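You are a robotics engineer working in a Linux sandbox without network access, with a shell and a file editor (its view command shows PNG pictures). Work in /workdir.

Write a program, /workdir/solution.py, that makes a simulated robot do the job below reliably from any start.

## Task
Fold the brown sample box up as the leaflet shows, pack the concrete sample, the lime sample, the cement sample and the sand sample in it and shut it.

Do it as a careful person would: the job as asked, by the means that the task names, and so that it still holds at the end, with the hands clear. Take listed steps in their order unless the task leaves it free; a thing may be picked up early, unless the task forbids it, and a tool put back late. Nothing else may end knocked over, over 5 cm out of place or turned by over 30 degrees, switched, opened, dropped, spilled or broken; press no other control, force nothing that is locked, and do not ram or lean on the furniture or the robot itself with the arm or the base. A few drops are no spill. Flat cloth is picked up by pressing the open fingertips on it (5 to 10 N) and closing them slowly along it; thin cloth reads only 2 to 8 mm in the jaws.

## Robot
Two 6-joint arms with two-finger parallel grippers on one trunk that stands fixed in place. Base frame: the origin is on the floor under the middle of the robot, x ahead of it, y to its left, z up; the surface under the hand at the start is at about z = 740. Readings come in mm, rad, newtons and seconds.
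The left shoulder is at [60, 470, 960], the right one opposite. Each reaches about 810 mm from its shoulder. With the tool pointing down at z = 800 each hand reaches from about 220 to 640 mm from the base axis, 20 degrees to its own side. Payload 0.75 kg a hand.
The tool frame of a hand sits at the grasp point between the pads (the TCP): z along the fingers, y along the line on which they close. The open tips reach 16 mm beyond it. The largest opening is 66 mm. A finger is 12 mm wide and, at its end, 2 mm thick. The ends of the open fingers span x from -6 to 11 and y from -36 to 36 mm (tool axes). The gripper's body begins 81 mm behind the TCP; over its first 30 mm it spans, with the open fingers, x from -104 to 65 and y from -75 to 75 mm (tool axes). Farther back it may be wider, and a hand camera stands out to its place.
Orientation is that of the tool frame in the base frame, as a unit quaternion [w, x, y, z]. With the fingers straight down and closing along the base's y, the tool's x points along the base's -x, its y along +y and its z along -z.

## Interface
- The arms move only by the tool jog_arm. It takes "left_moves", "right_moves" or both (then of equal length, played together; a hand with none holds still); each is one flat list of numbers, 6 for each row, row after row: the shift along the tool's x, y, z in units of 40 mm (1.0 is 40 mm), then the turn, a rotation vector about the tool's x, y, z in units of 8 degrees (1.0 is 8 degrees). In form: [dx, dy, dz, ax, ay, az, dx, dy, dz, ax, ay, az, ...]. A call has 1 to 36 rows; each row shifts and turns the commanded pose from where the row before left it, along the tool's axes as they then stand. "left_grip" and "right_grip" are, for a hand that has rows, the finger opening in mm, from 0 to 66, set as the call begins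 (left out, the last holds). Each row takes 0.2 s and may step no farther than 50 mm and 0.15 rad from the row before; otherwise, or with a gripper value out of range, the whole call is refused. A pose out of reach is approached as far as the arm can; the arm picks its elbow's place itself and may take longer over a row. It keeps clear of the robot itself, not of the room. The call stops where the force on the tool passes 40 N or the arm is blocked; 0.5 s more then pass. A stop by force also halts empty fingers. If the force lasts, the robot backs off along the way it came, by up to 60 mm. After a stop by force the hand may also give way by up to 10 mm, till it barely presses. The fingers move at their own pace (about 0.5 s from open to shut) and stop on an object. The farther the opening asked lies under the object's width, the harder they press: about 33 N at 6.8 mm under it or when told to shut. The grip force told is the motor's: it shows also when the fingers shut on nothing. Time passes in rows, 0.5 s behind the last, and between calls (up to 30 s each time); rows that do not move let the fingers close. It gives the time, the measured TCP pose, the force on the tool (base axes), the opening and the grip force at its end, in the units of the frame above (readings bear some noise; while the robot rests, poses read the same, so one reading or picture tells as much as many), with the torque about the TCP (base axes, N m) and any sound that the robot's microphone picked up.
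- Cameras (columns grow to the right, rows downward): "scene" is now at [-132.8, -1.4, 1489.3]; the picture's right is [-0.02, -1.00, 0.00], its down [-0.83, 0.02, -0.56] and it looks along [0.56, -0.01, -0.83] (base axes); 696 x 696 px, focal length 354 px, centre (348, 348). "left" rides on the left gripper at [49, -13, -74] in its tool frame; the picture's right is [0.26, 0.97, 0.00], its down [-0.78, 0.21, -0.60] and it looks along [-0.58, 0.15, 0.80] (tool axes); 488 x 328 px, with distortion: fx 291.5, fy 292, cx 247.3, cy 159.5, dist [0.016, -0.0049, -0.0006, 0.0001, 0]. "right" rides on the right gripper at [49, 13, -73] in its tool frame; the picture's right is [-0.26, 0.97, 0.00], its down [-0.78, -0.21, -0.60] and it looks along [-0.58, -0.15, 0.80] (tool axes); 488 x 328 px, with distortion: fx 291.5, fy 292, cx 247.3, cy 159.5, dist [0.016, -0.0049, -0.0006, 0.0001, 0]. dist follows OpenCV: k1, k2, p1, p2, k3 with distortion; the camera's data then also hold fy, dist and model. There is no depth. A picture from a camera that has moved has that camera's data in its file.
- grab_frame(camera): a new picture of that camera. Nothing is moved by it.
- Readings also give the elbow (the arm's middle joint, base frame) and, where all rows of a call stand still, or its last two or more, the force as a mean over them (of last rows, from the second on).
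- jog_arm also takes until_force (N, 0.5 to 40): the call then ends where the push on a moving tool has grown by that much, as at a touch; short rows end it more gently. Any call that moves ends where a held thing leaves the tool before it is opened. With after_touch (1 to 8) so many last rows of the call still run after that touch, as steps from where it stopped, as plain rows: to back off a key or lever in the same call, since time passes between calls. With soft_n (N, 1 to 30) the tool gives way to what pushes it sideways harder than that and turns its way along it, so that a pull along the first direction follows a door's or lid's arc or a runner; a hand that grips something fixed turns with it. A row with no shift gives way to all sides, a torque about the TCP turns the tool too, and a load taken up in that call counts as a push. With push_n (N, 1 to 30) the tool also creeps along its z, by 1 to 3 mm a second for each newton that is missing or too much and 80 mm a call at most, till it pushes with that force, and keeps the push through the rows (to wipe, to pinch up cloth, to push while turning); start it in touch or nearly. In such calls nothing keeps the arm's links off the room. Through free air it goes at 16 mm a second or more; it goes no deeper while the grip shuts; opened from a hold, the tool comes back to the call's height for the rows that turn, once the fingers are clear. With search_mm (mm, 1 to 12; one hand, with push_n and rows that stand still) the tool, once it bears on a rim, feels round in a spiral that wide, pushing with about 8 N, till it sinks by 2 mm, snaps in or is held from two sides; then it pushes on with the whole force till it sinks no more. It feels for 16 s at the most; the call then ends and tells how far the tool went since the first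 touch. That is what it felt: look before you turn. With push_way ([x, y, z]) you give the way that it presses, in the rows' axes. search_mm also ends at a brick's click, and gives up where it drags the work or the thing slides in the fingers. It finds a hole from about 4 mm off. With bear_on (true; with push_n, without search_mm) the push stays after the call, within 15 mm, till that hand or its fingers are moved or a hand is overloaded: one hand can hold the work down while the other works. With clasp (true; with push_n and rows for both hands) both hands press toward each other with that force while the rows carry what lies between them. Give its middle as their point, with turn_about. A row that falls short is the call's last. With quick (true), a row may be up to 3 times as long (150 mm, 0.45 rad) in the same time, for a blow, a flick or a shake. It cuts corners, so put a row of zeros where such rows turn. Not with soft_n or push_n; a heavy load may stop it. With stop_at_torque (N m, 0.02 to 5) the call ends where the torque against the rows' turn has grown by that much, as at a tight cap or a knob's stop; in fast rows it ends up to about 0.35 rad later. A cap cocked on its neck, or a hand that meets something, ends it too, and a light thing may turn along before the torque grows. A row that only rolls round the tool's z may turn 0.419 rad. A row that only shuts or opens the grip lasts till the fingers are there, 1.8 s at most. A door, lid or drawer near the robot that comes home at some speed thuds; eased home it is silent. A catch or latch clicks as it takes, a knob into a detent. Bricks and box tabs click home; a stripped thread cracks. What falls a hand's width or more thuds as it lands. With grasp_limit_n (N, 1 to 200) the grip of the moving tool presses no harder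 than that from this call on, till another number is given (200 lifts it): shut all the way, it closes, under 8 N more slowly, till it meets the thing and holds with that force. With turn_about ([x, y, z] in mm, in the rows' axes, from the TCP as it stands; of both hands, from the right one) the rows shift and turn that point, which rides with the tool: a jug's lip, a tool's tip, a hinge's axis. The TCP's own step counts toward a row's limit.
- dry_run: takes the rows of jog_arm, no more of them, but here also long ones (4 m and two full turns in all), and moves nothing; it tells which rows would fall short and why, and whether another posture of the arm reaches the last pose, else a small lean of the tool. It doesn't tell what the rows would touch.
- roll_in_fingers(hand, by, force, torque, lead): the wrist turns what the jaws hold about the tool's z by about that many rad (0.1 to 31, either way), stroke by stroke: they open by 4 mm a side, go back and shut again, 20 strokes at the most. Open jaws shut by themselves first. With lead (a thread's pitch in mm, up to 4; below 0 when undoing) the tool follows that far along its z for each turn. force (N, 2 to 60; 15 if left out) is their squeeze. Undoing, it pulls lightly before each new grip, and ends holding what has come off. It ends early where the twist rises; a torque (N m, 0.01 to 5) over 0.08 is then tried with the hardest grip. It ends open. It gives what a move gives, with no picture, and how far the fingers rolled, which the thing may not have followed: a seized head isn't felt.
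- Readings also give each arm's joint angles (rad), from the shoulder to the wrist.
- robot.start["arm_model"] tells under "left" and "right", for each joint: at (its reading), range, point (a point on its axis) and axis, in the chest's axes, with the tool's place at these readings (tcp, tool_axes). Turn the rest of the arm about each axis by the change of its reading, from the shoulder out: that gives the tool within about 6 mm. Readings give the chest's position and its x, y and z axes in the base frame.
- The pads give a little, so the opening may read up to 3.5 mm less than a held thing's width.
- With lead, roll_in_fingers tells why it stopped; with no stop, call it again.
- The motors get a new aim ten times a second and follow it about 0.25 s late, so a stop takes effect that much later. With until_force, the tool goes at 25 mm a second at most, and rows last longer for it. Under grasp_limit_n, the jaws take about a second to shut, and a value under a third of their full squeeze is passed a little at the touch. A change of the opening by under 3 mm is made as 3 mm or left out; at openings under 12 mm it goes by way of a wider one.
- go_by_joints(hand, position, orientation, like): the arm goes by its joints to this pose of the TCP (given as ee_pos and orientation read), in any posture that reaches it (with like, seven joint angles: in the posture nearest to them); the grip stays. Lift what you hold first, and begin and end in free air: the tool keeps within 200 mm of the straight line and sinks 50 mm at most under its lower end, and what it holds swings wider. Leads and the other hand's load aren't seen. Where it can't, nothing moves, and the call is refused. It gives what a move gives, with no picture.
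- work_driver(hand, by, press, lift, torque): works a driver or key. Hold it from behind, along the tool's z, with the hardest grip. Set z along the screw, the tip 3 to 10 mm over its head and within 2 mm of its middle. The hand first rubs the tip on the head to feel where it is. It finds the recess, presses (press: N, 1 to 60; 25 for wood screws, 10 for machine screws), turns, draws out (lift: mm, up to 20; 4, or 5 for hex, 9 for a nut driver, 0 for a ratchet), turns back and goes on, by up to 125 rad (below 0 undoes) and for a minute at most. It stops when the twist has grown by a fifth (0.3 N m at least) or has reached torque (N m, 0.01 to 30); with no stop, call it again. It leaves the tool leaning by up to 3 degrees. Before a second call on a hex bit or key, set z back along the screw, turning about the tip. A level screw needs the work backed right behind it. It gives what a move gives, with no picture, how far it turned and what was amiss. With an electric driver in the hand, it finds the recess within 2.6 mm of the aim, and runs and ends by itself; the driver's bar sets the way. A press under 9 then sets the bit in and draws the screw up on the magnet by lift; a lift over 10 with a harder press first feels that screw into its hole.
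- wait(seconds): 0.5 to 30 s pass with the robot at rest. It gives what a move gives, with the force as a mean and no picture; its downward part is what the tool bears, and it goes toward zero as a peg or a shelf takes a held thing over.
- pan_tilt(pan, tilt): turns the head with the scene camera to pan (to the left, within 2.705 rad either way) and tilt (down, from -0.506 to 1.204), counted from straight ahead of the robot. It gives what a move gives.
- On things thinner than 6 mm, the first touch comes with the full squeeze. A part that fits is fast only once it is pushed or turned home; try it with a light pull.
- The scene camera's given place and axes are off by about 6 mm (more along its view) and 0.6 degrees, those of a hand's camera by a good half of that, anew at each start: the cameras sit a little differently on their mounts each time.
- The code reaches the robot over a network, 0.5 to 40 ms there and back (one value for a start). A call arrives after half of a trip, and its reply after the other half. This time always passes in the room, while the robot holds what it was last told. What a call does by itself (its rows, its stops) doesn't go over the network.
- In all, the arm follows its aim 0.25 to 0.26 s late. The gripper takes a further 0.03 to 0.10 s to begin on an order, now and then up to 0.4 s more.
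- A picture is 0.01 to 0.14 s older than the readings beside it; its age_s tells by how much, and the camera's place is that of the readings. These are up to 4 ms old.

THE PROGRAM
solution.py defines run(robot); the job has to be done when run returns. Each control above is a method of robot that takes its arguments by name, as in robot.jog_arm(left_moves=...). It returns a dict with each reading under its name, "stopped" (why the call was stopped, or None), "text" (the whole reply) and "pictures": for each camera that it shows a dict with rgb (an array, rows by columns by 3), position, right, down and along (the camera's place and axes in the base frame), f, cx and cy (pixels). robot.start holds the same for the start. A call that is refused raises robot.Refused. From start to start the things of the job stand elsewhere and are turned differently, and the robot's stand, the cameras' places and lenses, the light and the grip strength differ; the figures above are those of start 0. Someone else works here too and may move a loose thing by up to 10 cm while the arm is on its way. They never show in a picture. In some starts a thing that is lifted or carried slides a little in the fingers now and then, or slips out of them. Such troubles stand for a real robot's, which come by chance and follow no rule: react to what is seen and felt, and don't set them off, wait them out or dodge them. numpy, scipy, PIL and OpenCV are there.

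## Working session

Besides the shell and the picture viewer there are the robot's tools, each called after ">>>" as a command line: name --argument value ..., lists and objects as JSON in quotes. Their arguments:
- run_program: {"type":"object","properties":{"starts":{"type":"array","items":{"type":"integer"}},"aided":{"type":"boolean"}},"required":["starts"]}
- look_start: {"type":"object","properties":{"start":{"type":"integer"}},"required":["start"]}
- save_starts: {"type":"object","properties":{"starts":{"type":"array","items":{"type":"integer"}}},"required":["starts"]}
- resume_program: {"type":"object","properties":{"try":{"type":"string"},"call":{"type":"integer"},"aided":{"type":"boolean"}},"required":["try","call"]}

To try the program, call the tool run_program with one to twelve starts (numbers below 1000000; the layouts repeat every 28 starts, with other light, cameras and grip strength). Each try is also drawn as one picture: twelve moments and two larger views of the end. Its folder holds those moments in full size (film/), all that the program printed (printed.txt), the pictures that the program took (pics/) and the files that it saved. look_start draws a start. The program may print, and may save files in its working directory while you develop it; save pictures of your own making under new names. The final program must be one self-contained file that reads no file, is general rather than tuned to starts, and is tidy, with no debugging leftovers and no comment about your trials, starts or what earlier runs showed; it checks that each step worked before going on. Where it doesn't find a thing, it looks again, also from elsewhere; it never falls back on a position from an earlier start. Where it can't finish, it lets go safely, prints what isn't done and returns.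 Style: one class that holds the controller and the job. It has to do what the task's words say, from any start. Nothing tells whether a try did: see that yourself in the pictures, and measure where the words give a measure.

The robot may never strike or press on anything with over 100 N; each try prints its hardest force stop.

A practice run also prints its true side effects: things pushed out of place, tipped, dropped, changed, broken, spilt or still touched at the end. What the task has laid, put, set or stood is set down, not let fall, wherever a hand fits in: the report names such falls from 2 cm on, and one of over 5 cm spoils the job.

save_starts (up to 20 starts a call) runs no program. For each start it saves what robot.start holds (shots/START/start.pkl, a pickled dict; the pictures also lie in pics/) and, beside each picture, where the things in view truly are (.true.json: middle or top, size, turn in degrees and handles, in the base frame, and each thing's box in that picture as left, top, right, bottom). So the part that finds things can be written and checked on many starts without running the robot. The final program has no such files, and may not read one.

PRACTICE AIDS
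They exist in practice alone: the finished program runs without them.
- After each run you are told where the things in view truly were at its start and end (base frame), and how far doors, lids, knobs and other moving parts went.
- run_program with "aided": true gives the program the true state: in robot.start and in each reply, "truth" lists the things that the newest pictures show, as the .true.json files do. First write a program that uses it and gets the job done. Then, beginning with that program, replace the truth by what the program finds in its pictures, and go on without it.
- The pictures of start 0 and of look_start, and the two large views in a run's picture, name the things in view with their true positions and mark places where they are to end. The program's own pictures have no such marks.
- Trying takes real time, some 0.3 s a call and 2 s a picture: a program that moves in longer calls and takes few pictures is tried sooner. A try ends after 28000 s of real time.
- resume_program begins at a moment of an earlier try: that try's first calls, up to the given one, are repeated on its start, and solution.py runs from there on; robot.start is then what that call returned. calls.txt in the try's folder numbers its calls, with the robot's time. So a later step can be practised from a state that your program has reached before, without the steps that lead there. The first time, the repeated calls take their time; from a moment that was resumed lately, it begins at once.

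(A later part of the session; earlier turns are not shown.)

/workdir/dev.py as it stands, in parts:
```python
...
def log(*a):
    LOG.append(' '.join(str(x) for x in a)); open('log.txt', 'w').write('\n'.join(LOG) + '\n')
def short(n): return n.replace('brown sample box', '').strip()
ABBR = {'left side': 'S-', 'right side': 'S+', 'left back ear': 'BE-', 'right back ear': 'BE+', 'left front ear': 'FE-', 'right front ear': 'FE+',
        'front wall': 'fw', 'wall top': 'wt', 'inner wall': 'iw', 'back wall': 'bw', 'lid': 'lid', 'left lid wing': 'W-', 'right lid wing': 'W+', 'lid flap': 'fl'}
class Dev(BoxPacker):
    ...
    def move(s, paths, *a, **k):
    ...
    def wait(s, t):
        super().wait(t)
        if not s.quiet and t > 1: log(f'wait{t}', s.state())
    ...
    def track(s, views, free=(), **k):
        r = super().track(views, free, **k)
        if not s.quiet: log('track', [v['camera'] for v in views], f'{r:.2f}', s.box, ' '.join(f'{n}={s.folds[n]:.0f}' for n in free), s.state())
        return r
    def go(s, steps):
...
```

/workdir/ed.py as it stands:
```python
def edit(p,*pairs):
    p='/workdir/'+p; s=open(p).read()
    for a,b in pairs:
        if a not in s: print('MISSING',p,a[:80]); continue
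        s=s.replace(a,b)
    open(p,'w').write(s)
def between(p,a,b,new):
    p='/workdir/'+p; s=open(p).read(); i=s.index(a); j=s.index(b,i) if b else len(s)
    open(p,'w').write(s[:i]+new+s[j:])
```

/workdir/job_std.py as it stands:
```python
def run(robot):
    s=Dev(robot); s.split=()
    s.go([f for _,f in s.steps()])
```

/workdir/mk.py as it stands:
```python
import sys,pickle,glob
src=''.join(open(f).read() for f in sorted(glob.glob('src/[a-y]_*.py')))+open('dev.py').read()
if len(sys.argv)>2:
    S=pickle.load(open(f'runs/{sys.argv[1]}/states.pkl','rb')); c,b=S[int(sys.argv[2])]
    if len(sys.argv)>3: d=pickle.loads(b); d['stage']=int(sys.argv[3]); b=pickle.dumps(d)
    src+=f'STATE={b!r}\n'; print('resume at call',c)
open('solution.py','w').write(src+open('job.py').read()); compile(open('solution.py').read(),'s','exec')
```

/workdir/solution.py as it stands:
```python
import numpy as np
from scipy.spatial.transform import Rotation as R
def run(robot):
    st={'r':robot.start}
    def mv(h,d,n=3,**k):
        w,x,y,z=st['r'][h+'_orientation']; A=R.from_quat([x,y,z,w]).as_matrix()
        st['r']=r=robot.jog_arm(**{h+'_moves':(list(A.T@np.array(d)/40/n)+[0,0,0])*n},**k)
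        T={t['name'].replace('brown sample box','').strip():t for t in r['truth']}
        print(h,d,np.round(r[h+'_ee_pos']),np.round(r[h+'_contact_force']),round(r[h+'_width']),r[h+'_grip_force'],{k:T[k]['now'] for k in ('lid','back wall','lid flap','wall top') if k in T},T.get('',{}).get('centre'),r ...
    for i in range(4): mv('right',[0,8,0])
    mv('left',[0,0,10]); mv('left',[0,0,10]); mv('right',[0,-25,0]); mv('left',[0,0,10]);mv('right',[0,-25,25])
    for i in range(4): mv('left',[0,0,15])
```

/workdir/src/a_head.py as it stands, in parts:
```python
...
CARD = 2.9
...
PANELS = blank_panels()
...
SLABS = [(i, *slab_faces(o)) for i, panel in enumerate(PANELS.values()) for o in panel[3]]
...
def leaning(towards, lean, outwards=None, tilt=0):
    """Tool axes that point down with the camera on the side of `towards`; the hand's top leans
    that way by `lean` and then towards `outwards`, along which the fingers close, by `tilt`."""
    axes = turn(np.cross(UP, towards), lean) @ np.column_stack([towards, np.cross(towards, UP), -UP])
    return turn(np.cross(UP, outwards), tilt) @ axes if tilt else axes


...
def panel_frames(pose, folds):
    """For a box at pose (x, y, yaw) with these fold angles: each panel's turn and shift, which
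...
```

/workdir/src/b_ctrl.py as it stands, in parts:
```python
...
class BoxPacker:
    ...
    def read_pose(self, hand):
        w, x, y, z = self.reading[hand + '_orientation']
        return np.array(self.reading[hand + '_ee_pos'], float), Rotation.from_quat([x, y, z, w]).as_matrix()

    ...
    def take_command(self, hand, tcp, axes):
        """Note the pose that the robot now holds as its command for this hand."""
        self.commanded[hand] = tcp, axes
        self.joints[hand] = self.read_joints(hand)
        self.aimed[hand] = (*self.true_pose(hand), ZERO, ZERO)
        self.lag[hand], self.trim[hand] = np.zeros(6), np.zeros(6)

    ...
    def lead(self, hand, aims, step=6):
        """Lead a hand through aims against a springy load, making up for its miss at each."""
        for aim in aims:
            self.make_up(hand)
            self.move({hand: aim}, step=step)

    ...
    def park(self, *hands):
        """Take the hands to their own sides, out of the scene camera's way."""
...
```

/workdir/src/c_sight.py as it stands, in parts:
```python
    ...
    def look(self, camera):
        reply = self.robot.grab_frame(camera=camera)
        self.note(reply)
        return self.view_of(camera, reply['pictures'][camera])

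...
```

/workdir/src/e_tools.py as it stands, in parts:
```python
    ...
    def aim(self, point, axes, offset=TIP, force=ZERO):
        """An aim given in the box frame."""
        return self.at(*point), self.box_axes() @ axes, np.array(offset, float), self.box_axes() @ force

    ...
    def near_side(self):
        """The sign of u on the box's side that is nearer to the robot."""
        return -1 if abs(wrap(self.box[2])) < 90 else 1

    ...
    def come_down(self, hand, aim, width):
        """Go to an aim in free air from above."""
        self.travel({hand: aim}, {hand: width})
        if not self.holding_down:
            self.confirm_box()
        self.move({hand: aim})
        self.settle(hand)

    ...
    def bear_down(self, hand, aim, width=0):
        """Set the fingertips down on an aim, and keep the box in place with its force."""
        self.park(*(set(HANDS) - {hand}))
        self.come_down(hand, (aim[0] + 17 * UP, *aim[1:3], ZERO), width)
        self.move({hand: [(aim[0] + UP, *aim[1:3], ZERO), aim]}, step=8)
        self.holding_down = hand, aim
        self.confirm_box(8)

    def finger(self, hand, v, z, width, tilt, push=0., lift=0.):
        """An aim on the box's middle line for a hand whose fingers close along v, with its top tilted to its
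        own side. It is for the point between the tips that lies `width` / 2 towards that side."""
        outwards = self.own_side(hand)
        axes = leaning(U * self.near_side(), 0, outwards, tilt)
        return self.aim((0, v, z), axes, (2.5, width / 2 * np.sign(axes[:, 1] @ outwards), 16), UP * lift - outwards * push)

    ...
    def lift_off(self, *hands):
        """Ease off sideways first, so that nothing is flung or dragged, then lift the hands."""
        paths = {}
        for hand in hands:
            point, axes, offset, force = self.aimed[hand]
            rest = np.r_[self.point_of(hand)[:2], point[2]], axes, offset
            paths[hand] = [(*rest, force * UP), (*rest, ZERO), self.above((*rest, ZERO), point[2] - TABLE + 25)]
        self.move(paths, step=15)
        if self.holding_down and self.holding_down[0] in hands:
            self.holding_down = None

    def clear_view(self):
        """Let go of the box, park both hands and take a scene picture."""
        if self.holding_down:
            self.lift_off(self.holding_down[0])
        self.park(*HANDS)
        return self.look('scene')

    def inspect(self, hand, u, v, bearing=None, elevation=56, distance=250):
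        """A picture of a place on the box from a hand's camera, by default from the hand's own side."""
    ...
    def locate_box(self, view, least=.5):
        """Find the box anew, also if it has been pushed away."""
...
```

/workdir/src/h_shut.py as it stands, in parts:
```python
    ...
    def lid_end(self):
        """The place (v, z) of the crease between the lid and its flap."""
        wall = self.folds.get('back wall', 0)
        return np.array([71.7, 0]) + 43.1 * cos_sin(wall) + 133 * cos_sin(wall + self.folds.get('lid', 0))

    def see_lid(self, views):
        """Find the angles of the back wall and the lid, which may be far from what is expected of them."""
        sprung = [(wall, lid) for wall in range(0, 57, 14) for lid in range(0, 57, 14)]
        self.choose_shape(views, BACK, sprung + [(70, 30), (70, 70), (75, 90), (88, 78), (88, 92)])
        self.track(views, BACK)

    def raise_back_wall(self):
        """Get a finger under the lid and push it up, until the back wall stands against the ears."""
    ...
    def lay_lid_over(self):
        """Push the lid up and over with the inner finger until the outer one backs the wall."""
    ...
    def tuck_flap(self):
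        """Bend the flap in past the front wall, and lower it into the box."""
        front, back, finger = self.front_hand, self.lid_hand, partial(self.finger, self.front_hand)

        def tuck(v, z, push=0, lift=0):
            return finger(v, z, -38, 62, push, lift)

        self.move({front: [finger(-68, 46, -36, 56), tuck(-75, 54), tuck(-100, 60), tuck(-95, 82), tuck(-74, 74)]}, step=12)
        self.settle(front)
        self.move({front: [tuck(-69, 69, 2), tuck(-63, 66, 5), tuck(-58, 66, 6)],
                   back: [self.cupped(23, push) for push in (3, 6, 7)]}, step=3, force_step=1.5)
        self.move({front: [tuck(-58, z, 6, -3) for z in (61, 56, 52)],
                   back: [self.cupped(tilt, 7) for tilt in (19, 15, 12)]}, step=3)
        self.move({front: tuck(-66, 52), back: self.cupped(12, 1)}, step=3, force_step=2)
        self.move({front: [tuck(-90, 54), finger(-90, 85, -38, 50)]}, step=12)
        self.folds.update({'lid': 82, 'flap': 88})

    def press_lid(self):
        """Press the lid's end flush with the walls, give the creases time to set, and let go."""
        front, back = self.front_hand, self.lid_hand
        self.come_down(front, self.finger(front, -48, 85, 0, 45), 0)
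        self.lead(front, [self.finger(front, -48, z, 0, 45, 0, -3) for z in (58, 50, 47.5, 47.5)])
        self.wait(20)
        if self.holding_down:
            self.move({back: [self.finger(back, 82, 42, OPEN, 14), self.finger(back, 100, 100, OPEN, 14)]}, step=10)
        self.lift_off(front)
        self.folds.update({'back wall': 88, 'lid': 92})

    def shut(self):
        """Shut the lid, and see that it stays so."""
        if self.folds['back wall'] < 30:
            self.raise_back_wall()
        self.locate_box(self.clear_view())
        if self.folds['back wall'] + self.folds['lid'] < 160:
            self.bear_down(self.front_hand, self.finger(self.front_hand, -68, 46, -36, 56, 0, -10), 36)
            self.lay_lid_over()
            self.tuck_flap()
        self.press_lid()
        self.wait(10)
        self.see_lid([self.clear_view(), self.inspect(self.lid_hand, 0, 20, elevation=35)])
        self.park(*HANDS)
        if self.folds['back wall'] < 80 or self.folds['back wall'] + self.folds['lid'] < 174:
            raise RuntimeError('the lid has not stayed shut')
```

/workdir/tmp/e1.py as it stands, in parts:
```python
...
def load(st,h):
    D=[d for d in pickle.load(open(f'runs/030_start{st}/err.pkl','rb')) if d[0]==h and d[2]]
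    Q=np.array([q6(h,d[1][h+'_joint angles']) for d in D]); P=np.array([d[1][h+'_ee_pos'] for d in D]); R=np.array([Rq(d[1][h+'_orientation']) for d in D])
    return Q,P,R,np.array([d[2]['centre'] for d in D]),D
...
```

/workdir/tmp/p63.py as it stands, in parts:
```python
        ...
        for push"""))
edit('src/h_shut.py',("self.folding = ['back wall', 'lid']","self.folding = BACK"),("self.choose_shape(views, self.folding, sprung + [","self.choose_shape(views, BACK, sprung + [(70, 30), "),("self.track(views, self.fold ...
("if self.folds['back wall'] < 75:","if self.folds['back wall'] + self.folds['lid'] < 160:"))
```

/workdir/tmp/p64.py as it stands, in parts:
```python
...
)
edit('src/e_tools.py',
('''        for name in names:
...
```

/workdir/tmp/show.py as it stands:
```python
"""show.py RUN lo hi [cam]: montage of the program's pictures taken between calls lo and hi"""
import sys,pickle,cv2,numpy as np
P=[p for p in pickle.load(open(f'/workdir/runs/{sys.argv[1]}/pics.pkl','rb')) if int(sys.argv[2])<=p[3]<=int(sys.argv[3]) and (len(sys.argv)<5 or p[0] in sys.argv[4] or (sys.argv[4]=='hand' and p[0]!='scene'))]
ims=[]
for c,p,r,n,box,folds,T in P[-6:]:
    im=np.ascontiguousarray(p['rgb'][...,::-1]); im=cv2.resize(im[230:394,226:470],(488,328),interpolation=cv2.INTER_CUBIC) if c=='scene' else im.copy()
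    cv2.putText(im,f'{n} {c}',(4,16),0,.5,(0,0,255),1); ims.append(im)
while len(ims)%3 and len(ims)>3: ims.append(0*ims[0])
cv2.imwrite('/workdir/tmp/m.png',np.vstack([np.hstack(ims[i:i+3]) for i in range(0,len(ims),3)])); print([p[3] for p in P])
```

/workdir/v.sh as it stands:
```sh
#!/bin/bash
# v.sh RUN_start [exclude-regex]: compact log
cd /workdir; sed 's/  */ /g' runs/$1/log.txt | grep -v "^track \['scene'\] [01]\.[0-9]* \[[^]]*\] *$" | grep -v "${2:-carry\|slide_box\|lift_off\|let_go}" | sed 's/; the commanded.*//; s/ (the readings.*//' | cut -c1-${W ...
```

```bash
cd /workdir && cat > tmp/p65.py <<'E'
from ed import *
between('src/h_shut.py','    def press_lid(','    def shut(','''    def press_lid(self):
        """Press the lid's end flush with the walls, give the creases time to set, and let go."""
        front, back = self.front_hand, self.lid_hand

        def press(z, force=0):
            return self.aim((0, -48, z), leaning(-V, 25), (8, 0, 16), -UP * force)

        self.track([self.look('scene')], BACK, shift=8)
        self.come_down(front, press(80), 50)
        for z in (66, 58, 52, 48, 46, 46):
            self.lead(front, [press(z, 2)])
            if self.reading[front + '_contact_force'][2] > 14:
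                break
        self.wait(20)
        if self.holding_down:
            self.move({back: [self.finger(back, 82, 42, OPEN, 14), self.finger(back, 100, 100, OPEN, 14)]}, step=10)
        self.lift_off(front)
        self.folds.update({'back wall': 88, 'lid': 92})

''')
edit('src/e_tools.py',('''            point, axes, offset, force = self.aimed[hand]
            rest =''','''            point, axes, offset, force = self.aimed[hand]
            self.trim[hand] = np.zeros(6)
            rest ='''))
E
PYTHONPATH=. python3 tmp/p65.py
cat > job.py <<'E'
def run(robot):
    s=Dev(robot); s.split=()
    s.wait(.5)
    for h in HANDS: s.take_command(h,*s.read_pose(h))
    s.holding_down=(s.front_hand,None); s.folds.update({'back wall':88,'lid': 82, 'flap': 88}); s.box=np.array([409,73,182.5])
    s.stage=0
    s.go([lambda:None,s.press_lid])
E
python3 mk.py 058_start7 11 | tail -1; sed -n 843,853p runs/058_start7/calls.txt | tr '\n' ' '; sed -i 's/if i == 0: log(.shares/if i == 0 and hasattr(s, "shares"): log('"'"'shares/' dev.py;  python3 mk.py 058_start7 11; grep -n "lead\|tuck" runs/058_start7/log.txt | tail -9 | cut -c1-30
```

```text
resume at call 822
843 1498.5 s jog_arm 844 1499.2 s jog_arm 845 1501.8 s jog_arm 846 1503.5 s jog_arm 847 1505.0 s jog_arm 848 1506.8 s jog_arm 849 1508.2 s jog_arm 850 1509.0 s jog_arm 851 1509.7 s jog_arm 852 1510.7 s jog_arm 853 1512.2 s jog_arm resume at call 822
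477:[1498] tuck_flap l(1,-76,7
478:[1502] tuck_flap l(-2,-62,
479:[1504] tuck_flap l(2,-62,4
480:[1505] tuck_flap l(0,-69,4
481:[1507] tuck_flap l(0,-89,8
482:[1512] lead l(0,-50,58)e(0
483:[1513] lead l(-5,-44,58)e(
484:[1514] lead l(-5,-44,57)e(
485:[1515] lead l(-5,-44,57)e(
```

>>> resume_program --try "058_start7" --call 848 --aided true

```text
start 7: the program ran to its end; ended at 1541 s after 12 calls; force stops 1, the hardest at 41 N; side effects: none; picture: runs/062_start7/film.png
truly, at the start (base frame, mm): brown sample box middle [355.0, 76.0, 741.0], turned 167.0 degrees; concrete sample middle [539.0, -294.0, 754.0], turned -37.0 degrees; brown sample box inside top [354.0, 74.0, 743.0], turned 167.0 degrees; lime sample middle [311.0, 394.0, 756.0], turned 93.0 degrees; cement sample middle [340.0, -278.0, 756.0], turned 48.0 degrees; sand sample middle [409.0, 290.0, 756.0], turned -110.0 degrees; brown sample box lid middle [314.0, -100.0, 741.0], turned to 0.0 degrees (shut 90.0, open 0.0); brown sample box inner wall middle [387.0, 215.0, 741.0], turned to 0.0 degrees (shut 90.0, open 0.0); brown sample box wall top middle [382.0, 191.0, 741.0], turned to -0.0 degrees (shut 90.0, open 0.0); brown sample box left lid wing middle [413.0, -127.0, 741.0], turned to 0.0 degrees (shut 90.0, open 0.0); brown sample box lid flap middle [295.0, -182.0, 741.0], turned to 0.0 degrees (shut 90.0, open 0.0); brown sample box back wall middle [334.0, -15.0, 741.0], turned to -0.0 degrees (shut 90.0, open 0.0); brown sample box front wall middle [376.0, 167.0, 741.0], turned to -0.0 degrees (shut 90.0, open 0.0); brown sample box left front ear middle [486.0, 143.0, 741.0], turned to -0.0 degrees (shut 90.0, open 0.0); brown sample box left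 back ear middle [444.0, -40.0, 741.0], turned to 0.0 degrees (shut 90.0, open 0.0); brown sample box right lid wing middle [212.0, -80.0, 741.0], turned to 0.0 degrees (shut 90.0, open 0.0)
truly, at the end (base frame, mm): brown sample box inside top [412.0, 75.0, 743.0], turned -178.0 degrees; sand sample middle [451.0, 104.0, 759.0], turned -167.0 degrees; brown sample box wall top middle [409.0, 145.0, 785.0], turned to 81.1 degrees (shut 90.0, open 0.0); brown sample box lid flap middle [409.0, 136.0, 782.0], turned to 90.0 degrees (shut 90.0, open 0.0); brown sample box lid middle [412.0, 68.0, 792.0], turned to 87.2 degrees (shut 90.0, open 0.0); brown sample box inner wall middle [409.0, 141.0, 764.0], turned to 97.9 degrees (shut 90.0, open 0.0); brown sample box front wall middle [409.0, 148.0, 763.0], turned to 89.4 degrees (shut 90.0, open 0.0); brown sample box back wall middle [415.0, 4.0, 763.0], turned to 86.5 degrees (shut 90.0, open 0.0); brown sample box left front ear middle [474.0, 148.0, 764.0], turned to 89.5 degrees (shut 90.0, open 0.0); brown sample box left lid wing middle [497.0, 77.0, 776.0], turned to 97.2 degrees (shut 90.0, open 0.0); brown sample box right lid wing middle [327.0, 69.0, 776.0], turned to 98.1 degrees (shut 90.0, open 0.0); brown sample box left side middle [504.0, 80.0, 763.0], turned to 88.6 degrees (shut 90.0, open 0.0); brown sample box right side middle [321.0, 72.0, 763.0], turned to 89.9 degrees (shut 90.0, open 0.0); leaflet middle [747.0, -21.0, 873.0], turned -86.0 degrees
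truly, parts that move: brown sample box lid turns from 90 (shut) to 0 (open) degrees: 0 at the start, -0.4 to 87.3 on the way, 87.2 at the end; brown sample box inner wall turns from 90 (shut) to 0 (open) degrees: 0 at the start, 0 to 110 on the way, 97.9 at the end; brown sample box wall top turns from 90 (shut) to 0 (open) degrees: -0 at the start, -0.1 to 98.1 on the way, 81.1 at the end; brown sample box left lid wing turns from 90 (shut) to 0 (open) degrees: 0 at the start, 0 to 172 on the way, 97.2 at the end; brown sample box lid flap turns from 90 (shut) to 0 (open) degrees: 0 at the start, 0 to 122.2 on the way, 90 at the end; brown sample box back wall turns from 90 (shut) to 0 (open) degrees: -0 at the start, -0.4 to 90.9 on the way, 86.5 at the end; brown sample box front wall turns from 90 (shut) to 0 (open) degrees: -0 at the start, -0.2 to 91.2 on the way, 89.4 at the end; brown sample box left front ear turns from 90 (shut) to 0 (open) degrees: -0 at the start, -12.7 to 149.5 on the way, 89.5 at the end
```

```bash
cd /workdir && ./v.sh 062_start7 xxx
```

```text
=== stage 0 after call 823
shares 0.6 [409. 73. 182.5] box(411,77,-178.0,t0) lid=83 bw=87 fl=92 224.0 (array([664.3, -24. , 740. ]), array([-0.1, 1. , 0. ]), np.float6
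=== stage 1 after call 823
track ['scene'] 1.02 [412.3 81.1 182.5] back wall=88 lid=83 
[1515] lead l(0,-48,65)e(0,0,-1)w50F(0,0,3) box(411,78,-178.0,t0) 
[1516] lead l(-1,-47,60)e(-1,1,2)w51F(0,-2,8) fl=90 lid=86 bw=86 BE-=89 
[1517] lead l(-2,-47,58)e(-2,1,6)w51F(4,-3,17) box(411,77,-178.0,t0) 
wait20 box(412,76,-178.0,t0) W+=98 W-=97 
[1540] press_lid r(1,105,85)e(1,5,-15) 
[1541] lift_off l(-5,-46,80)e(-2,1,3)w50 
=== stage 2 after call 834
```

```bash
cd /workdir && cat > tmp/gap.py <<'E'
import numpy as np,pickle
G={}; exec(open('/workdir/src/a_head.py').read(),G); globals().update({k:v for k,v in G.items() if not k.startswith('__')})
def gaps(f):
    T,S=panel_frames(np.zeros(3),f); names=list(PANELS)
    for a in ('lid','flap',('wing',1),('wing',-1)):
        i=names.index(a); pts=[]
        for o in PANELS[a][3]:
            c=np.array(o,float)
            for p,q in zip(c,np.roll(c,-1,0)):
                for t in np.linspace(0,1,200): pts+=[[*(p+(q-p)*t),z] for z in (0,CARD)]
        P=np.array(pts)@T[i].T+S[i]
        for j,n,o in SLABS:
            if names[j] in ('lid','flap',('wing',1),('wing',-1),'back wall'): continue
            d=((P-S[j])@(T[j]@n.T)-o).max(1)
            if d.min()<1.5: print(a,names[j],round(d.min(),2),(P[d.argmin()]-[0,0,740]).round(1))
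base={('side',1):89.9,('side',-1):88.6,'front wall':89.4,'wall top':81.1,'inner wall':97.9,'back wall':86.5,'lid':87.2,'flap':90,('wing',1):98.1,('wing',-1):97.2,**{(k,s):89.5 for k in('front ear','back ear') for s in (1,-1)}}
gaps(base); print(); gaps({**base,'back wall':90.6,'lid':82.3,'flap':95.1}); print(); gaps({**base,'back wall':87,'lid':94,'flap':86,'wall top':92,'inner wall':88})
for r in ('057_start1','062_start7'):
    T=pickle.load(open(f'runs/{r}/pics.pkl','rb'))[-1][-1]; print({k:t['now'] for k,t in T.items() if 'now' in t and t['now']})
print(T['lid flap'],T['inner wall'],T['lime sample'],T['right lid wing'],T['right back ear'])
E
python3 tmp/gap.py
```

```text
lid ('back ear', 1) -0.34 [87.5 68.9 43.6]
lid ('back ear', -1) -0.45 [-87.5  68.9  43.6]
flap inner wall 0.37 [ 71.7 -63.1  25.2]
('wing', 1) ('back ear', 1) -0.88 [88.2 67.7 43.1]
('wing', -1) ('back ear', -1) -0.89 [-88.2  67.7  43.1]

lid ('back ear', 1) -0.6 [87.5 69.1 43.4]
lid ('back ear', -1) -0.62 [-87.5  68.4  43.4]
flap inner wall 0.1 [ 71.7 -63.4  26.9]
('wing', 1) ('back ear', 1) 1.41 [88.4 65.4 45.1]
('wing', -1) ('back ear', -1) 1.39 [-85.6  65.4  45.5]

lid ('back ear', 1) -1.02 [87.5 68.  42.9]
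lid ('back ear', -1) -1.12 [-87.5  68.   42.9]
flap inner wall 1.26 [ 71.7 -62.3   8.1]
('wing', 1) ('back ear', 1) -0.94 [88.3 67.7 43. ]
('wing', -1) ('back ear', -1) -0.94 [-88.3  67.7  43. ]
{'front wall': 89.3, 'wall top': 91.7, 'inner wall': 87.4, 'left front ear': 89.5, 'right front ear': 89.5, 'left side': 89.3, 'right side': 90.9, 'right back ear': 89.3, 'right lid wing': 99.0, 'back wall': 87.2, 'lid flap': 85.8, 'lid': 93.7, 'left back ear': 90.3, 'left lid wing': 98.5}
{'lid': 82.9, 'inner wall': 97.9, 'wall top': 81.0, 'left lid wing': 98.2, 'lid flap': 92.4, 'back wall': 87.4, 'front wall': 89.4, 'left front ear': 89.5, 'left back ear': 91.4, 'right lid wing': 98.9, 'right front ear': 89.5, 'right back ear': 92.2, 'left side': 88.6, 'right side': 90.0}
{'name': 'brown sample box lid flap', 'centre': [408.0, 137.0, 790.0], 'handles': [[408.0, 138.0, 780.0]], 'moves': 'turns', 'axis': [-1.0, -0.04, 0.0], 'pivot': [408.0, 135.0, 807.0], 'now': 92.4, 'shut_open': [90.0, 0.0]} {'name': 'brown sample box inner wall', 'centre': [408.0, 142.0, 764.0], 'handles': [[408.0, 142.0, 751.0]], 'moves': 'turns', 'axis': [1.0, 0.04, 0.0], 'pivot': [408.0, 143.0, 786.0], 'now': 97.9, 'shut_open': [90.0, 0.0]} {'name': 'lime sample', 'centre': [372.0, 101.0, 759.0], 'size': [47.0, 47.0, 32.0], 'yaw': 20.0, 'tilt': 0, 'foot_top_z': [743.0, 775.0]} {'name': 'brown sample box right lid wing', 'centre': [326.0, 72.0, 780.0], 'handles': [[328.0, 83.0, 771.0]], 'moves': 'turns', 'axis': [0.04, -0.98, -0.17], 'pivot': [324.0, 66.0, 796.0], 'now': 98.9, 'shut_open': [90.0, 0.0]} {'name': 'brown sample box right back ear', 'centre': [346.0, 8.0, 763.0], 'handles': [[364.0, 9.0, 759.0]], 'moves': 'turns', 'axis': [0.0, 0.0, 1.0], 'pivot': [322.0, 6.0, 764.0], 'now': 92.2, 'shut_open':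 [90.0, 0.0]}
```

```bash
cd /workdir && cat > job.py <<'E'
def run(robot):
    s=Dev(robot); s.split=()
    s.wait(.5)
    for h in HANDS: s.take_command(h,*s.read_pose(h))
    s.folds.update({'back wall':88,'lid': 82, 'flap': 88}); s.box=np.array([412.3,81,182.5])
    s.stage=0
    def t():
        front,back=s.front_hand,s.lid_hand
        def press(z, force=0, u=0):
            return s.aim((u, -48, z), leaning(-V, 25), (8, 0, 16), -UP * force)
        s.move({back: [s.finger(back, 82, 42, OPEN, 14), s.finger(back, 100, 100, OPEN, 14)]}, step=10)
        s.come_down(front, press(80), 50)
        for z,f in ((66,0),(60,2),(58,5),(57,10),(57,15),(57,20),(57,25),(57,30)):
            s.move({front:press(z,f)},rows=3)
            log({k:t['now'] for k,t in s.T.items() if 'now' in t and t['now']}.values(), s.reading['text'][-200:] if 'heard' in s.reading['text'] else '')
        log({k:t['now'] for k,t in s.T.items() if 'now' in t and t['now']}.keys())
        s.lift_off(front); s.park(front)
        s.inspect(back,0,-20,bearing=0 if s.near_side()>0 else 180,elevation=25,distance=230)
        s.park(back)
        s.inspect(front,0,-60,elevation=30,distance=170)
    s.tries=1; s.go([lambda:None,t])
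E
python3 mk.py 058_start7 11 0 >/dev/null
```

```text
(no output)
```

>>> resume_program --try "058_start7" --call 848 --aided true

```text
start 7: the program ran to its end; ended at 1521 s after 7 calls; force stops 0; side effects: none; picture: runs/063_start7/film.png
truly, at the start (base frame, mm): brown sample box middle [355.0, 76.0, 741.0], turned 167.0 degrees; concrete sample middle [539.0, -294.0, 754.0], turned -37.0 degrees; brown sample box inside top [354.0, 74.0, 743.0], turned 167.0 degrees; lime sample middle [311.0, 394.0, 756.0], turned 93.0 degrees; cement sample middle [340.0, -278.0, 756.0], turned 48.0 degrees; sand sample middle [409.0, 290.0, 756.0], turned -110.0 degrees; brown sample box lid middle [314.0, -100.0, 741.0], turned to 0.0 degrees (shut 90.0, open 0.0); brown sample box inner wall middle [387.0, 215.0, 741.0], turned to 0.0 degrees (shut 90.0, open 0.0); brown sample box wall top middle [382.0, 191.0, 741.0], turned to -0.0 degrees (shut 90.0, open 0.0); brown sample box left lid wing middle [413.0, -127.0, 741.0], turned to 0.0 degrees (shut 90.0, open 0.0); brown sample box lid flap middle [295.0, -182.0, 741.0], turned to 0.0 degrees (shut 90.0, open 0.0); brown sample box back wall middle [334.0, -15.0, 741.0], turned to -0.0 degrees (shut 90.0, open 0.0); brown sample box front wall middle [376.0, 167.0, 741.0], turned to -0.0 degrees (shut 90.0, open 0.0); brown sample box left front ear middle [486.0, 143.0, 741.0], turned to -0.0 degrees (shut 90.0, open 0.0); brown sample box left back ear middle [444.0, -40.0, 741.0], turned to 0.0 degrees (shut 90.0, open 0.0); brown sample box right lid wing middle [212.0, -80.0, 741.0], turned to 0.0 degrees (shut 90.0, open 0.0)
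truly, at the end (base frame, mm): brown sample box middle [412.0, 74.0, 741.0], turned -178.0 degrees; brown sample box wall top middle [410.0, 142.0, 785.0], turned to 81.0 degrees (shut 90.0, open 0.0); brown sample box lid flap middle [410.0, 133.0, 790.0], turned to 90.8 degrees (shut 90.0, open 0.0); brown sample box front wall middle [409.0, 145.0, 763.0], turned to 89.4 degrees (shut 90.0, open 0.0); brown sample box inner wall middle [410.0, 138.0, 764.0], turned to 97.9 degrees (shut 90.0, open 0.0)
truly, parts that move: brown sample box lid turns from 90 (shut) to 0 (open) degrees: 0 at the start, 0 to 84.2 on the way, 84.2 at the end; brown sample box inner wall turns from 90 (shut) to 0 (open) degrees: 0 at the start, 0 to 97.9 on the way, 97.9 at the end; brown sample box wall top turns from 90 (shut) to 0 (open) degrees: -0 at the start, -0 to 81 on the way, 81 at the end; brown sample box left lid wing turns from 90 (shut) to 0 (open) degrees: 0 at the start, 0 to 98.2 on the way, 98.2 at the end; brown sample box lid flap turns from 90 (shut) to 0 (open) degrees: 0 at the start, 0 to 92.4 on the way, 90.8 at the end; brown sample box back wall turns from 90 (shut) to 0 (open) degrees: -0 at the start, -0 to 87.4 on the way, 86.2 at the end; brown sample box front wall turns from 90 (shut) to 0 (open) degrees: -0 at the start, -0 to 89.4 on the way, 89.4 at the end; brown sample box left front ear turns from 90 (shut) to 0 (open) degrees: -0 at the start, -0 to -0 on the way, -0 at the end
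```

```bash
cd /workdir && W=200 ./v.sh 063_start7 xxx; python3 tmp/show.py 063_start7 0 9999 hand
```

```text
=== stage 0 after call 823
shares 0.6 [412.3 81. 182.5] box(411,77,-178.0,t0) lid=83 bw=87 fl=92 224.0 (array([664.3, -24. , 740. ]), array([-0.1, 1. , 0. ]), np.float64(222.58292162949255))
=== stage 1 after call 823
[1510] t r(0,106,86)e(0,6,-14) box(412,74,-178.0,t0) fl=91 lid=84 bw=86 
TROUBLE confirm_box < come_down < t RuntimeError('the box has moved')
[1515] let_go r(1,78,89)e(0,7,-10) 
[1516] let_go r(-1,84,122)e(-1,4,-16) 
GAVE UP the box has movedTraceback (most recent call last):
  File "/workdir/tmp/show.py", line 9, in <module>
    cv2.imwrite('/workdir/tmp/m.png',np.vstack([np.hstack(ims[i:i+3]) for i in range(0,len(ims),3)])); print([p[3] for p in P])
                                     ~~~~~~~~~^^^^^^^^^^^^^^^^^^^^^^^^^^^^^^^^^^^^^^^^^^^^^^^^^^^^^^
    return _nx.concatenate(arrs, 0, dtype=dtype, casting=casting)
           ~~~~~~~~~~~~~~~^^^^^^^^^^^^^^^^^^^^^^^^^^^^^^^^^^^^^^^
ValueError: need at least one array to concatenate
```

```bash
cd /workdir && sed -i "s/        s.come_down(front, press(80), 50)/        s.track([s.look('scene')]); s.come_down(front, press(80), 50)/" job.py && python3 mk.py 058_start7 11 0 >/dev/null
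```

```text
(no output)
```

>>> resume_program --try "058_start7" --call 848 --aided true

```text
start 7: the program ran to its end; ended at 1539 s after 21 calls; force stops 0; side effects: none; picture: runs/064_start7/film.png
truly, at the start (base frame, mm): brown sample box middle [355.0, 76.0, 741.0], turned 167.0 degrees; concrete sample middle [539.0, -294.0, 754.0], turned -37.0 degrees; brown sample box inside top [354.0, 74.0, 743.0], turned 167.0 degrees; lime sample middle [311.0, 394.0, 756.0], turned 93.0 degrees; cement sample middle [340.0, -278.0, 756.0], turned 48.0 degrees; sand sample middle [409.0, 290.0, 756.0], turned -110.0 degrees; brown sample box lid middle [314.0, -100.0, 741.0], turned to 0.0 degrees (shut 90.0, open 0.0); brown sample box inner wall middle [387.0, 215.0, 741.0], turned to 0.0 degrees (shut 90.0, open 0.0); brown sample box wall top middle [382.0, 191.0, 741.0], turned to -0.0 degrees (shut 90.0, open 0.0); brown sample box left lid wing middle [413.0, -127.0, 741.0], turned to 0.0 degrees (shut 90.0, open 0.0); brown sample box lid flap middle [295.0, -182.0, 741.0], turned to 0.0 degrees (shut 90.0, open 0.0); brown sample box back wall middle [334.0, -15.0, 741.0], turned to -0.0 degrees (shut 90.0, open 0.0); brown sample box front wall middle [376.0, 167.0, 741.0], turned to -0.0 degrees (shut 90.0, open 0.0); brown sample box left front ear middle [486.0, 143.0, 741.0], turned to -0.0 degrees (shut 90.0, open 0.0); brown sample box left back ear middle [444.0, -40.0, 741.0], turned to 0.0 degrees (shut 90.0, open 0.0); brown sample box right lid wing middle [212.0, -80.0, 741.0], turned to 0.0 degrees (shut 90.0, open 0.0)
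truly, at the end (base frame, mm): brown sample box middle [400.0, 103.0, 741.0], turned 179.0 degrees; brown sample box inside top [400.0, 101.0, 743.0], turned 179.0 degrees; brown sample box wall top middle [401.0, 172.0, 784.0], turned to 94.3 degrees (shut 90.0, open 0.0); brown sample box front wall middle [401.0, 175.0, 763.0], turned to 89.4 degrees (shut 90.0, open 0.0); brown sample box inner wall middle [401.0, 168.0, 763.0], turned to 86.1 degrees (shut 90.0, open 0.0); brown sample box lid flap middle [401.0, 164.0, 761.0], turned to 82.4 degrees (shut 90.0, open 0.0)
truly, parts that move: brown sample box lid turns from 90 (shut) to 0 (open) degrees: 0 at the start, 0 to 95.5 on the way, 95.5 at the end; brown sample box inner wall turns from 90 (shut) to 0 (open) degrees: 0 at the start, 0 to 97.9 on the way, 86.1 at the end; brown sample box wall top turns from 90 (shut) to 0 (open) degrees: -0 at the start, -0 to 94.3 on the way, 94.3 at the end; brown sample box left lid wing turns from 90 (shut) to 0 (open) degrees: 0 at the start, 0 to 98.2 on the way, 97.9 at the end; brown sample box lid flap turns from 90 (shut) to 0 (open) degrees: 0 at the start, 0 to 92.4 on the way, 82.4 at the end; brown sample box back wall turns from 90 (shut) to 0 (open) degrees: -0 at the start, -0 to 87.4 on the way, 87.3 at the end; brown sample box front wall turns from 90 (shut) to 0 (open) degrees: -0 at the start, -0 to 89.4 on the way, 89.4 at the end; brown sample box left front ear turns from 90 (shut) to 0 (open) degrees: -0 at the start, -0 to -0 on the way, -0 at the end
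```

```bash
cd /workdir && W=200 ./v.sh 064_start7 xxx; python3 tmp/show.py 064_start7 0 9999 hand
```

```text
=== stage 0 after call 823
shares 0.6 [412.3 81. 182.5] box(411,77,-178.0,t0) lid=83 bw=87 fl=92 224.0 (array([664.3, -24. , 740. ]), array([-0.1, 1. , 0. ]), np.float64(222.58292162949255))
=== stage 1 after call 823
[1510] t r(0,106,86)e(0,6,-14) box(412,74,-178.0,t0) fl=91 lid=84 bw=86 
[1517] t l(-1,-47,66)e(-1,1,0)w50 
dict_values([84.2, 97.9, 81.0, 98.2, 90.8, 86.2, 89.4, 89.5, 91.0, 98.9, 89.5, 91.9, 88.6, 90.0]) 
[1518] t l(0,-51,58)e(0,-3,-2)w50F(2,-1,2) lid=87 
dict_values([87.3, 97.9, 81.0, 98.0, 90.1, 86.6, 89.4, 89.5, 91.0, 98.8, 89.5, 91.9, 88.6, 90.0]) 
[1520] t l(1,-53,53)e(1,-5,-5)w50F(-1,1,3) fl=89 lid=89 
dict_values([89.0, 97.9, 81.0, 98.0, 89.4, 86.8, 89.4, 89.5, 91.0, 98.8, 89.5, 91.9, 88.6, 90.0]) 
[1521] t l(3,-60,42)e(3,-12,-15)w50F(2,-2,4) fl=87 lid=92 bw=87 S-=89 
dict_values([92.4, 97.9, 81.0, 98.0, 87.0, 87.2, 89.4, 89.5, 91.0, 98.8, 89.5, 91.9, 89.0, 90.0]) 
[1522] t l(5,-60,41)e(5,-12,-16)w50F(1,2,7) box(411,75,-178.0,t0) 
dict_values([93.2, 97.9, 81.0, 98.0, 86.3, 87.1, 89.4, 89.5, 91.0, 98.8, 89.5, 91.9, 89.1, 89.9]) 
[1523] t l(6,-63,38)e(6,-15,-19)w50F(-3,4,13) box(409,78,-179.0,t0) wt=82 iw=97 fl=85 lid=94 
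dict_values([94.5, 97.1, 82.0, 97.9, 85.0, 87.3, 89.4, 89.5, 91.0, 98.7, 89.5, 91.9, 89.4, 89.9]) 
[1524] t l(6,-65,37)e(6,-17,-20)w50F(1,4,17) box(409,78,-179.0,t2) wt=88 iw=92 fl=83 
dict_values([94.9, 92.3, 88.3, 97.9, 82.9, 87.3, 89.4, 89.5, 91.0, 98.7, 89.5, 91.9, 89.5, 89.9]) 
[1525] t l(6,-66,37)e(6,-18,-20)w50F(-2,4,23) box(409,79,-179.0,t4) wt=94 iw=86 lid=95 
dict_values([95.4, 86.4, 94.2, 97.9, 82.3, 87.3, 89.4, 89.5, 91.0, 98.6, 89.5, 91.9, 89.6, 89.9]) 
dict_keys(['lid', 'inner wall', 'wall top', 'left lid wing', 'lid flap', 'back wall', 'front wall', 'left front ear', 'left back ear', 'right lid wing', 'right front ear', 'right back ear', 'left side
[1529] lift_off l(2,-65,86)e(-4,1,4)w50 box(400,103,179.0,t0) 
TROUBLE way_between < route < travel < inspect < t RuntimeError('the right hand cannot reach [295. 93. 813.]')
[1534] let_go r(-1,79,93)e(-1,6,-10) 
[1535] let_go r(1,85,128)e(1,4,-14) 
GAVE UP the right hand cannot reach [295. 93. 813.]Traceback (most recent call last):
  File "/workdir/tmp/show.py", line 9, in <module>
    cv2.imwrite('/workdir/tmp/m.png',np.vstack([np.hstack(ims[i:i+3]) for i in range(0,len(ims),3)])); print([p[3] for p in P])
                                     ~~~~~~~~~^^^^^^^^^^^^^^^^^^^^^^^^^^^^^^^^^^^^^^^^^^^^^^^^^^^^^^
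    return _nx.concatenate(arrs, 0, dtype=dtype, casting=casting)
           ~~~~~~~~~~~~~~~^^^^^^^^^^^^^^^^^^^^^^^^^^^^^^^^^^^^^^^
ValueError: need at least one array to concatenate
```

```bash
cd /workdir && cp job_std.py job.py && cat > tmp/p66.py <<'E'
from ed import *
between('src/h_shut.py','        self.move({front: [tuck(-90, 54)',None,'''        self.move({front: [tuck(-90, 54), finger(-90, 85, -38, 50)]}, step=12)
        self.trim[back] = np.zeros(6)
        self.move({back: [self.finger(back, 82, 44, OPEN, 14), self.finger(back, 100, 100, OPEN, 14)]}, step=10)
        self.holding_down = None
        self.folds.update({'back wall': 86, 'lid': 84, 'flap': 88})

    def press_lid(self):
        """Press the lid's end flush with the walls, and give the creases time to set."""
        def press(z):
            return self.aim((0, -46, z), leaning(-V, 20), (8, 0, 16))

        hand = self.front_hand
        self.come_down(hand, press(self.lid_end()[1] + 14), 50)
        for z in (60, 54, 49, 46, 45):
            self.lead(hand, [press(z)])
            if self.reading[hand + '_contact_force'][2] > 14:
                break
        self.wait(20)
        self.lift_off(hand)
        self.folds.update({'back wall': 87, 'lid': 93})

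    def lid_gape(self, views):
        """By how many degrees the lid is from lying level."""
        self.locate_box(views[0], 0)
        if self.see_lid(views) < .6:
            raise RuntimeError('the box is not where it can be made out')
        return 180 - self.folds['back wall'] - self.folds['lid']

    def shut(self):
        """Shut the lid, and see that it stays so."""
        if self.folds['back wall'] < 30:
            self.raise_back_wall()
        if self.lid_gape([self.clear_view()]) > 17:
            self.bear_down(self.front_hand, self.finger(self.front_hand, -65, 46, -36, 56, 0, -8), 36)
            self.lay_lid_over()
            self.tuck_flap()
            if self.lid_gape([self.clear_view()]) > 17:
                raise RuntimeError('the flap has not gone in')
        self.press_lid()
        self.wait(10)
        gape = self.lid_gape([self.clear_view(), self.inspect(self.lid_hand, 0, 20, elevation=35)])
        self.park(*HANDS)
        if gape > 5 or self.folds['back wall'] < 80:
            raise RuntimeError('the lid has not stayed shut')

''')
edit('src/h_shut.py',('        self.track(views, BACK)\n','        return self.track(views, BACK)\n'),
('finger(-68, 46, -36, 56), tuck(-75, 54)','finger(-68, 48, -36, 56), tuck(-75, 54)'))
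E
PYTHONPATH=. python3 tmp/p66.py; python3 mk.py; N=1 timeout 500 python3 mock.py 0 7 2>&1 | tail -5
```

```text
  File "<string>", line 1811, in g
  File "<string>", line 1638, in shut
  File "<string>", line 1630, in lid_gape
TypeError: '<' not supported between instances of 'NoneType' and 'float'
```

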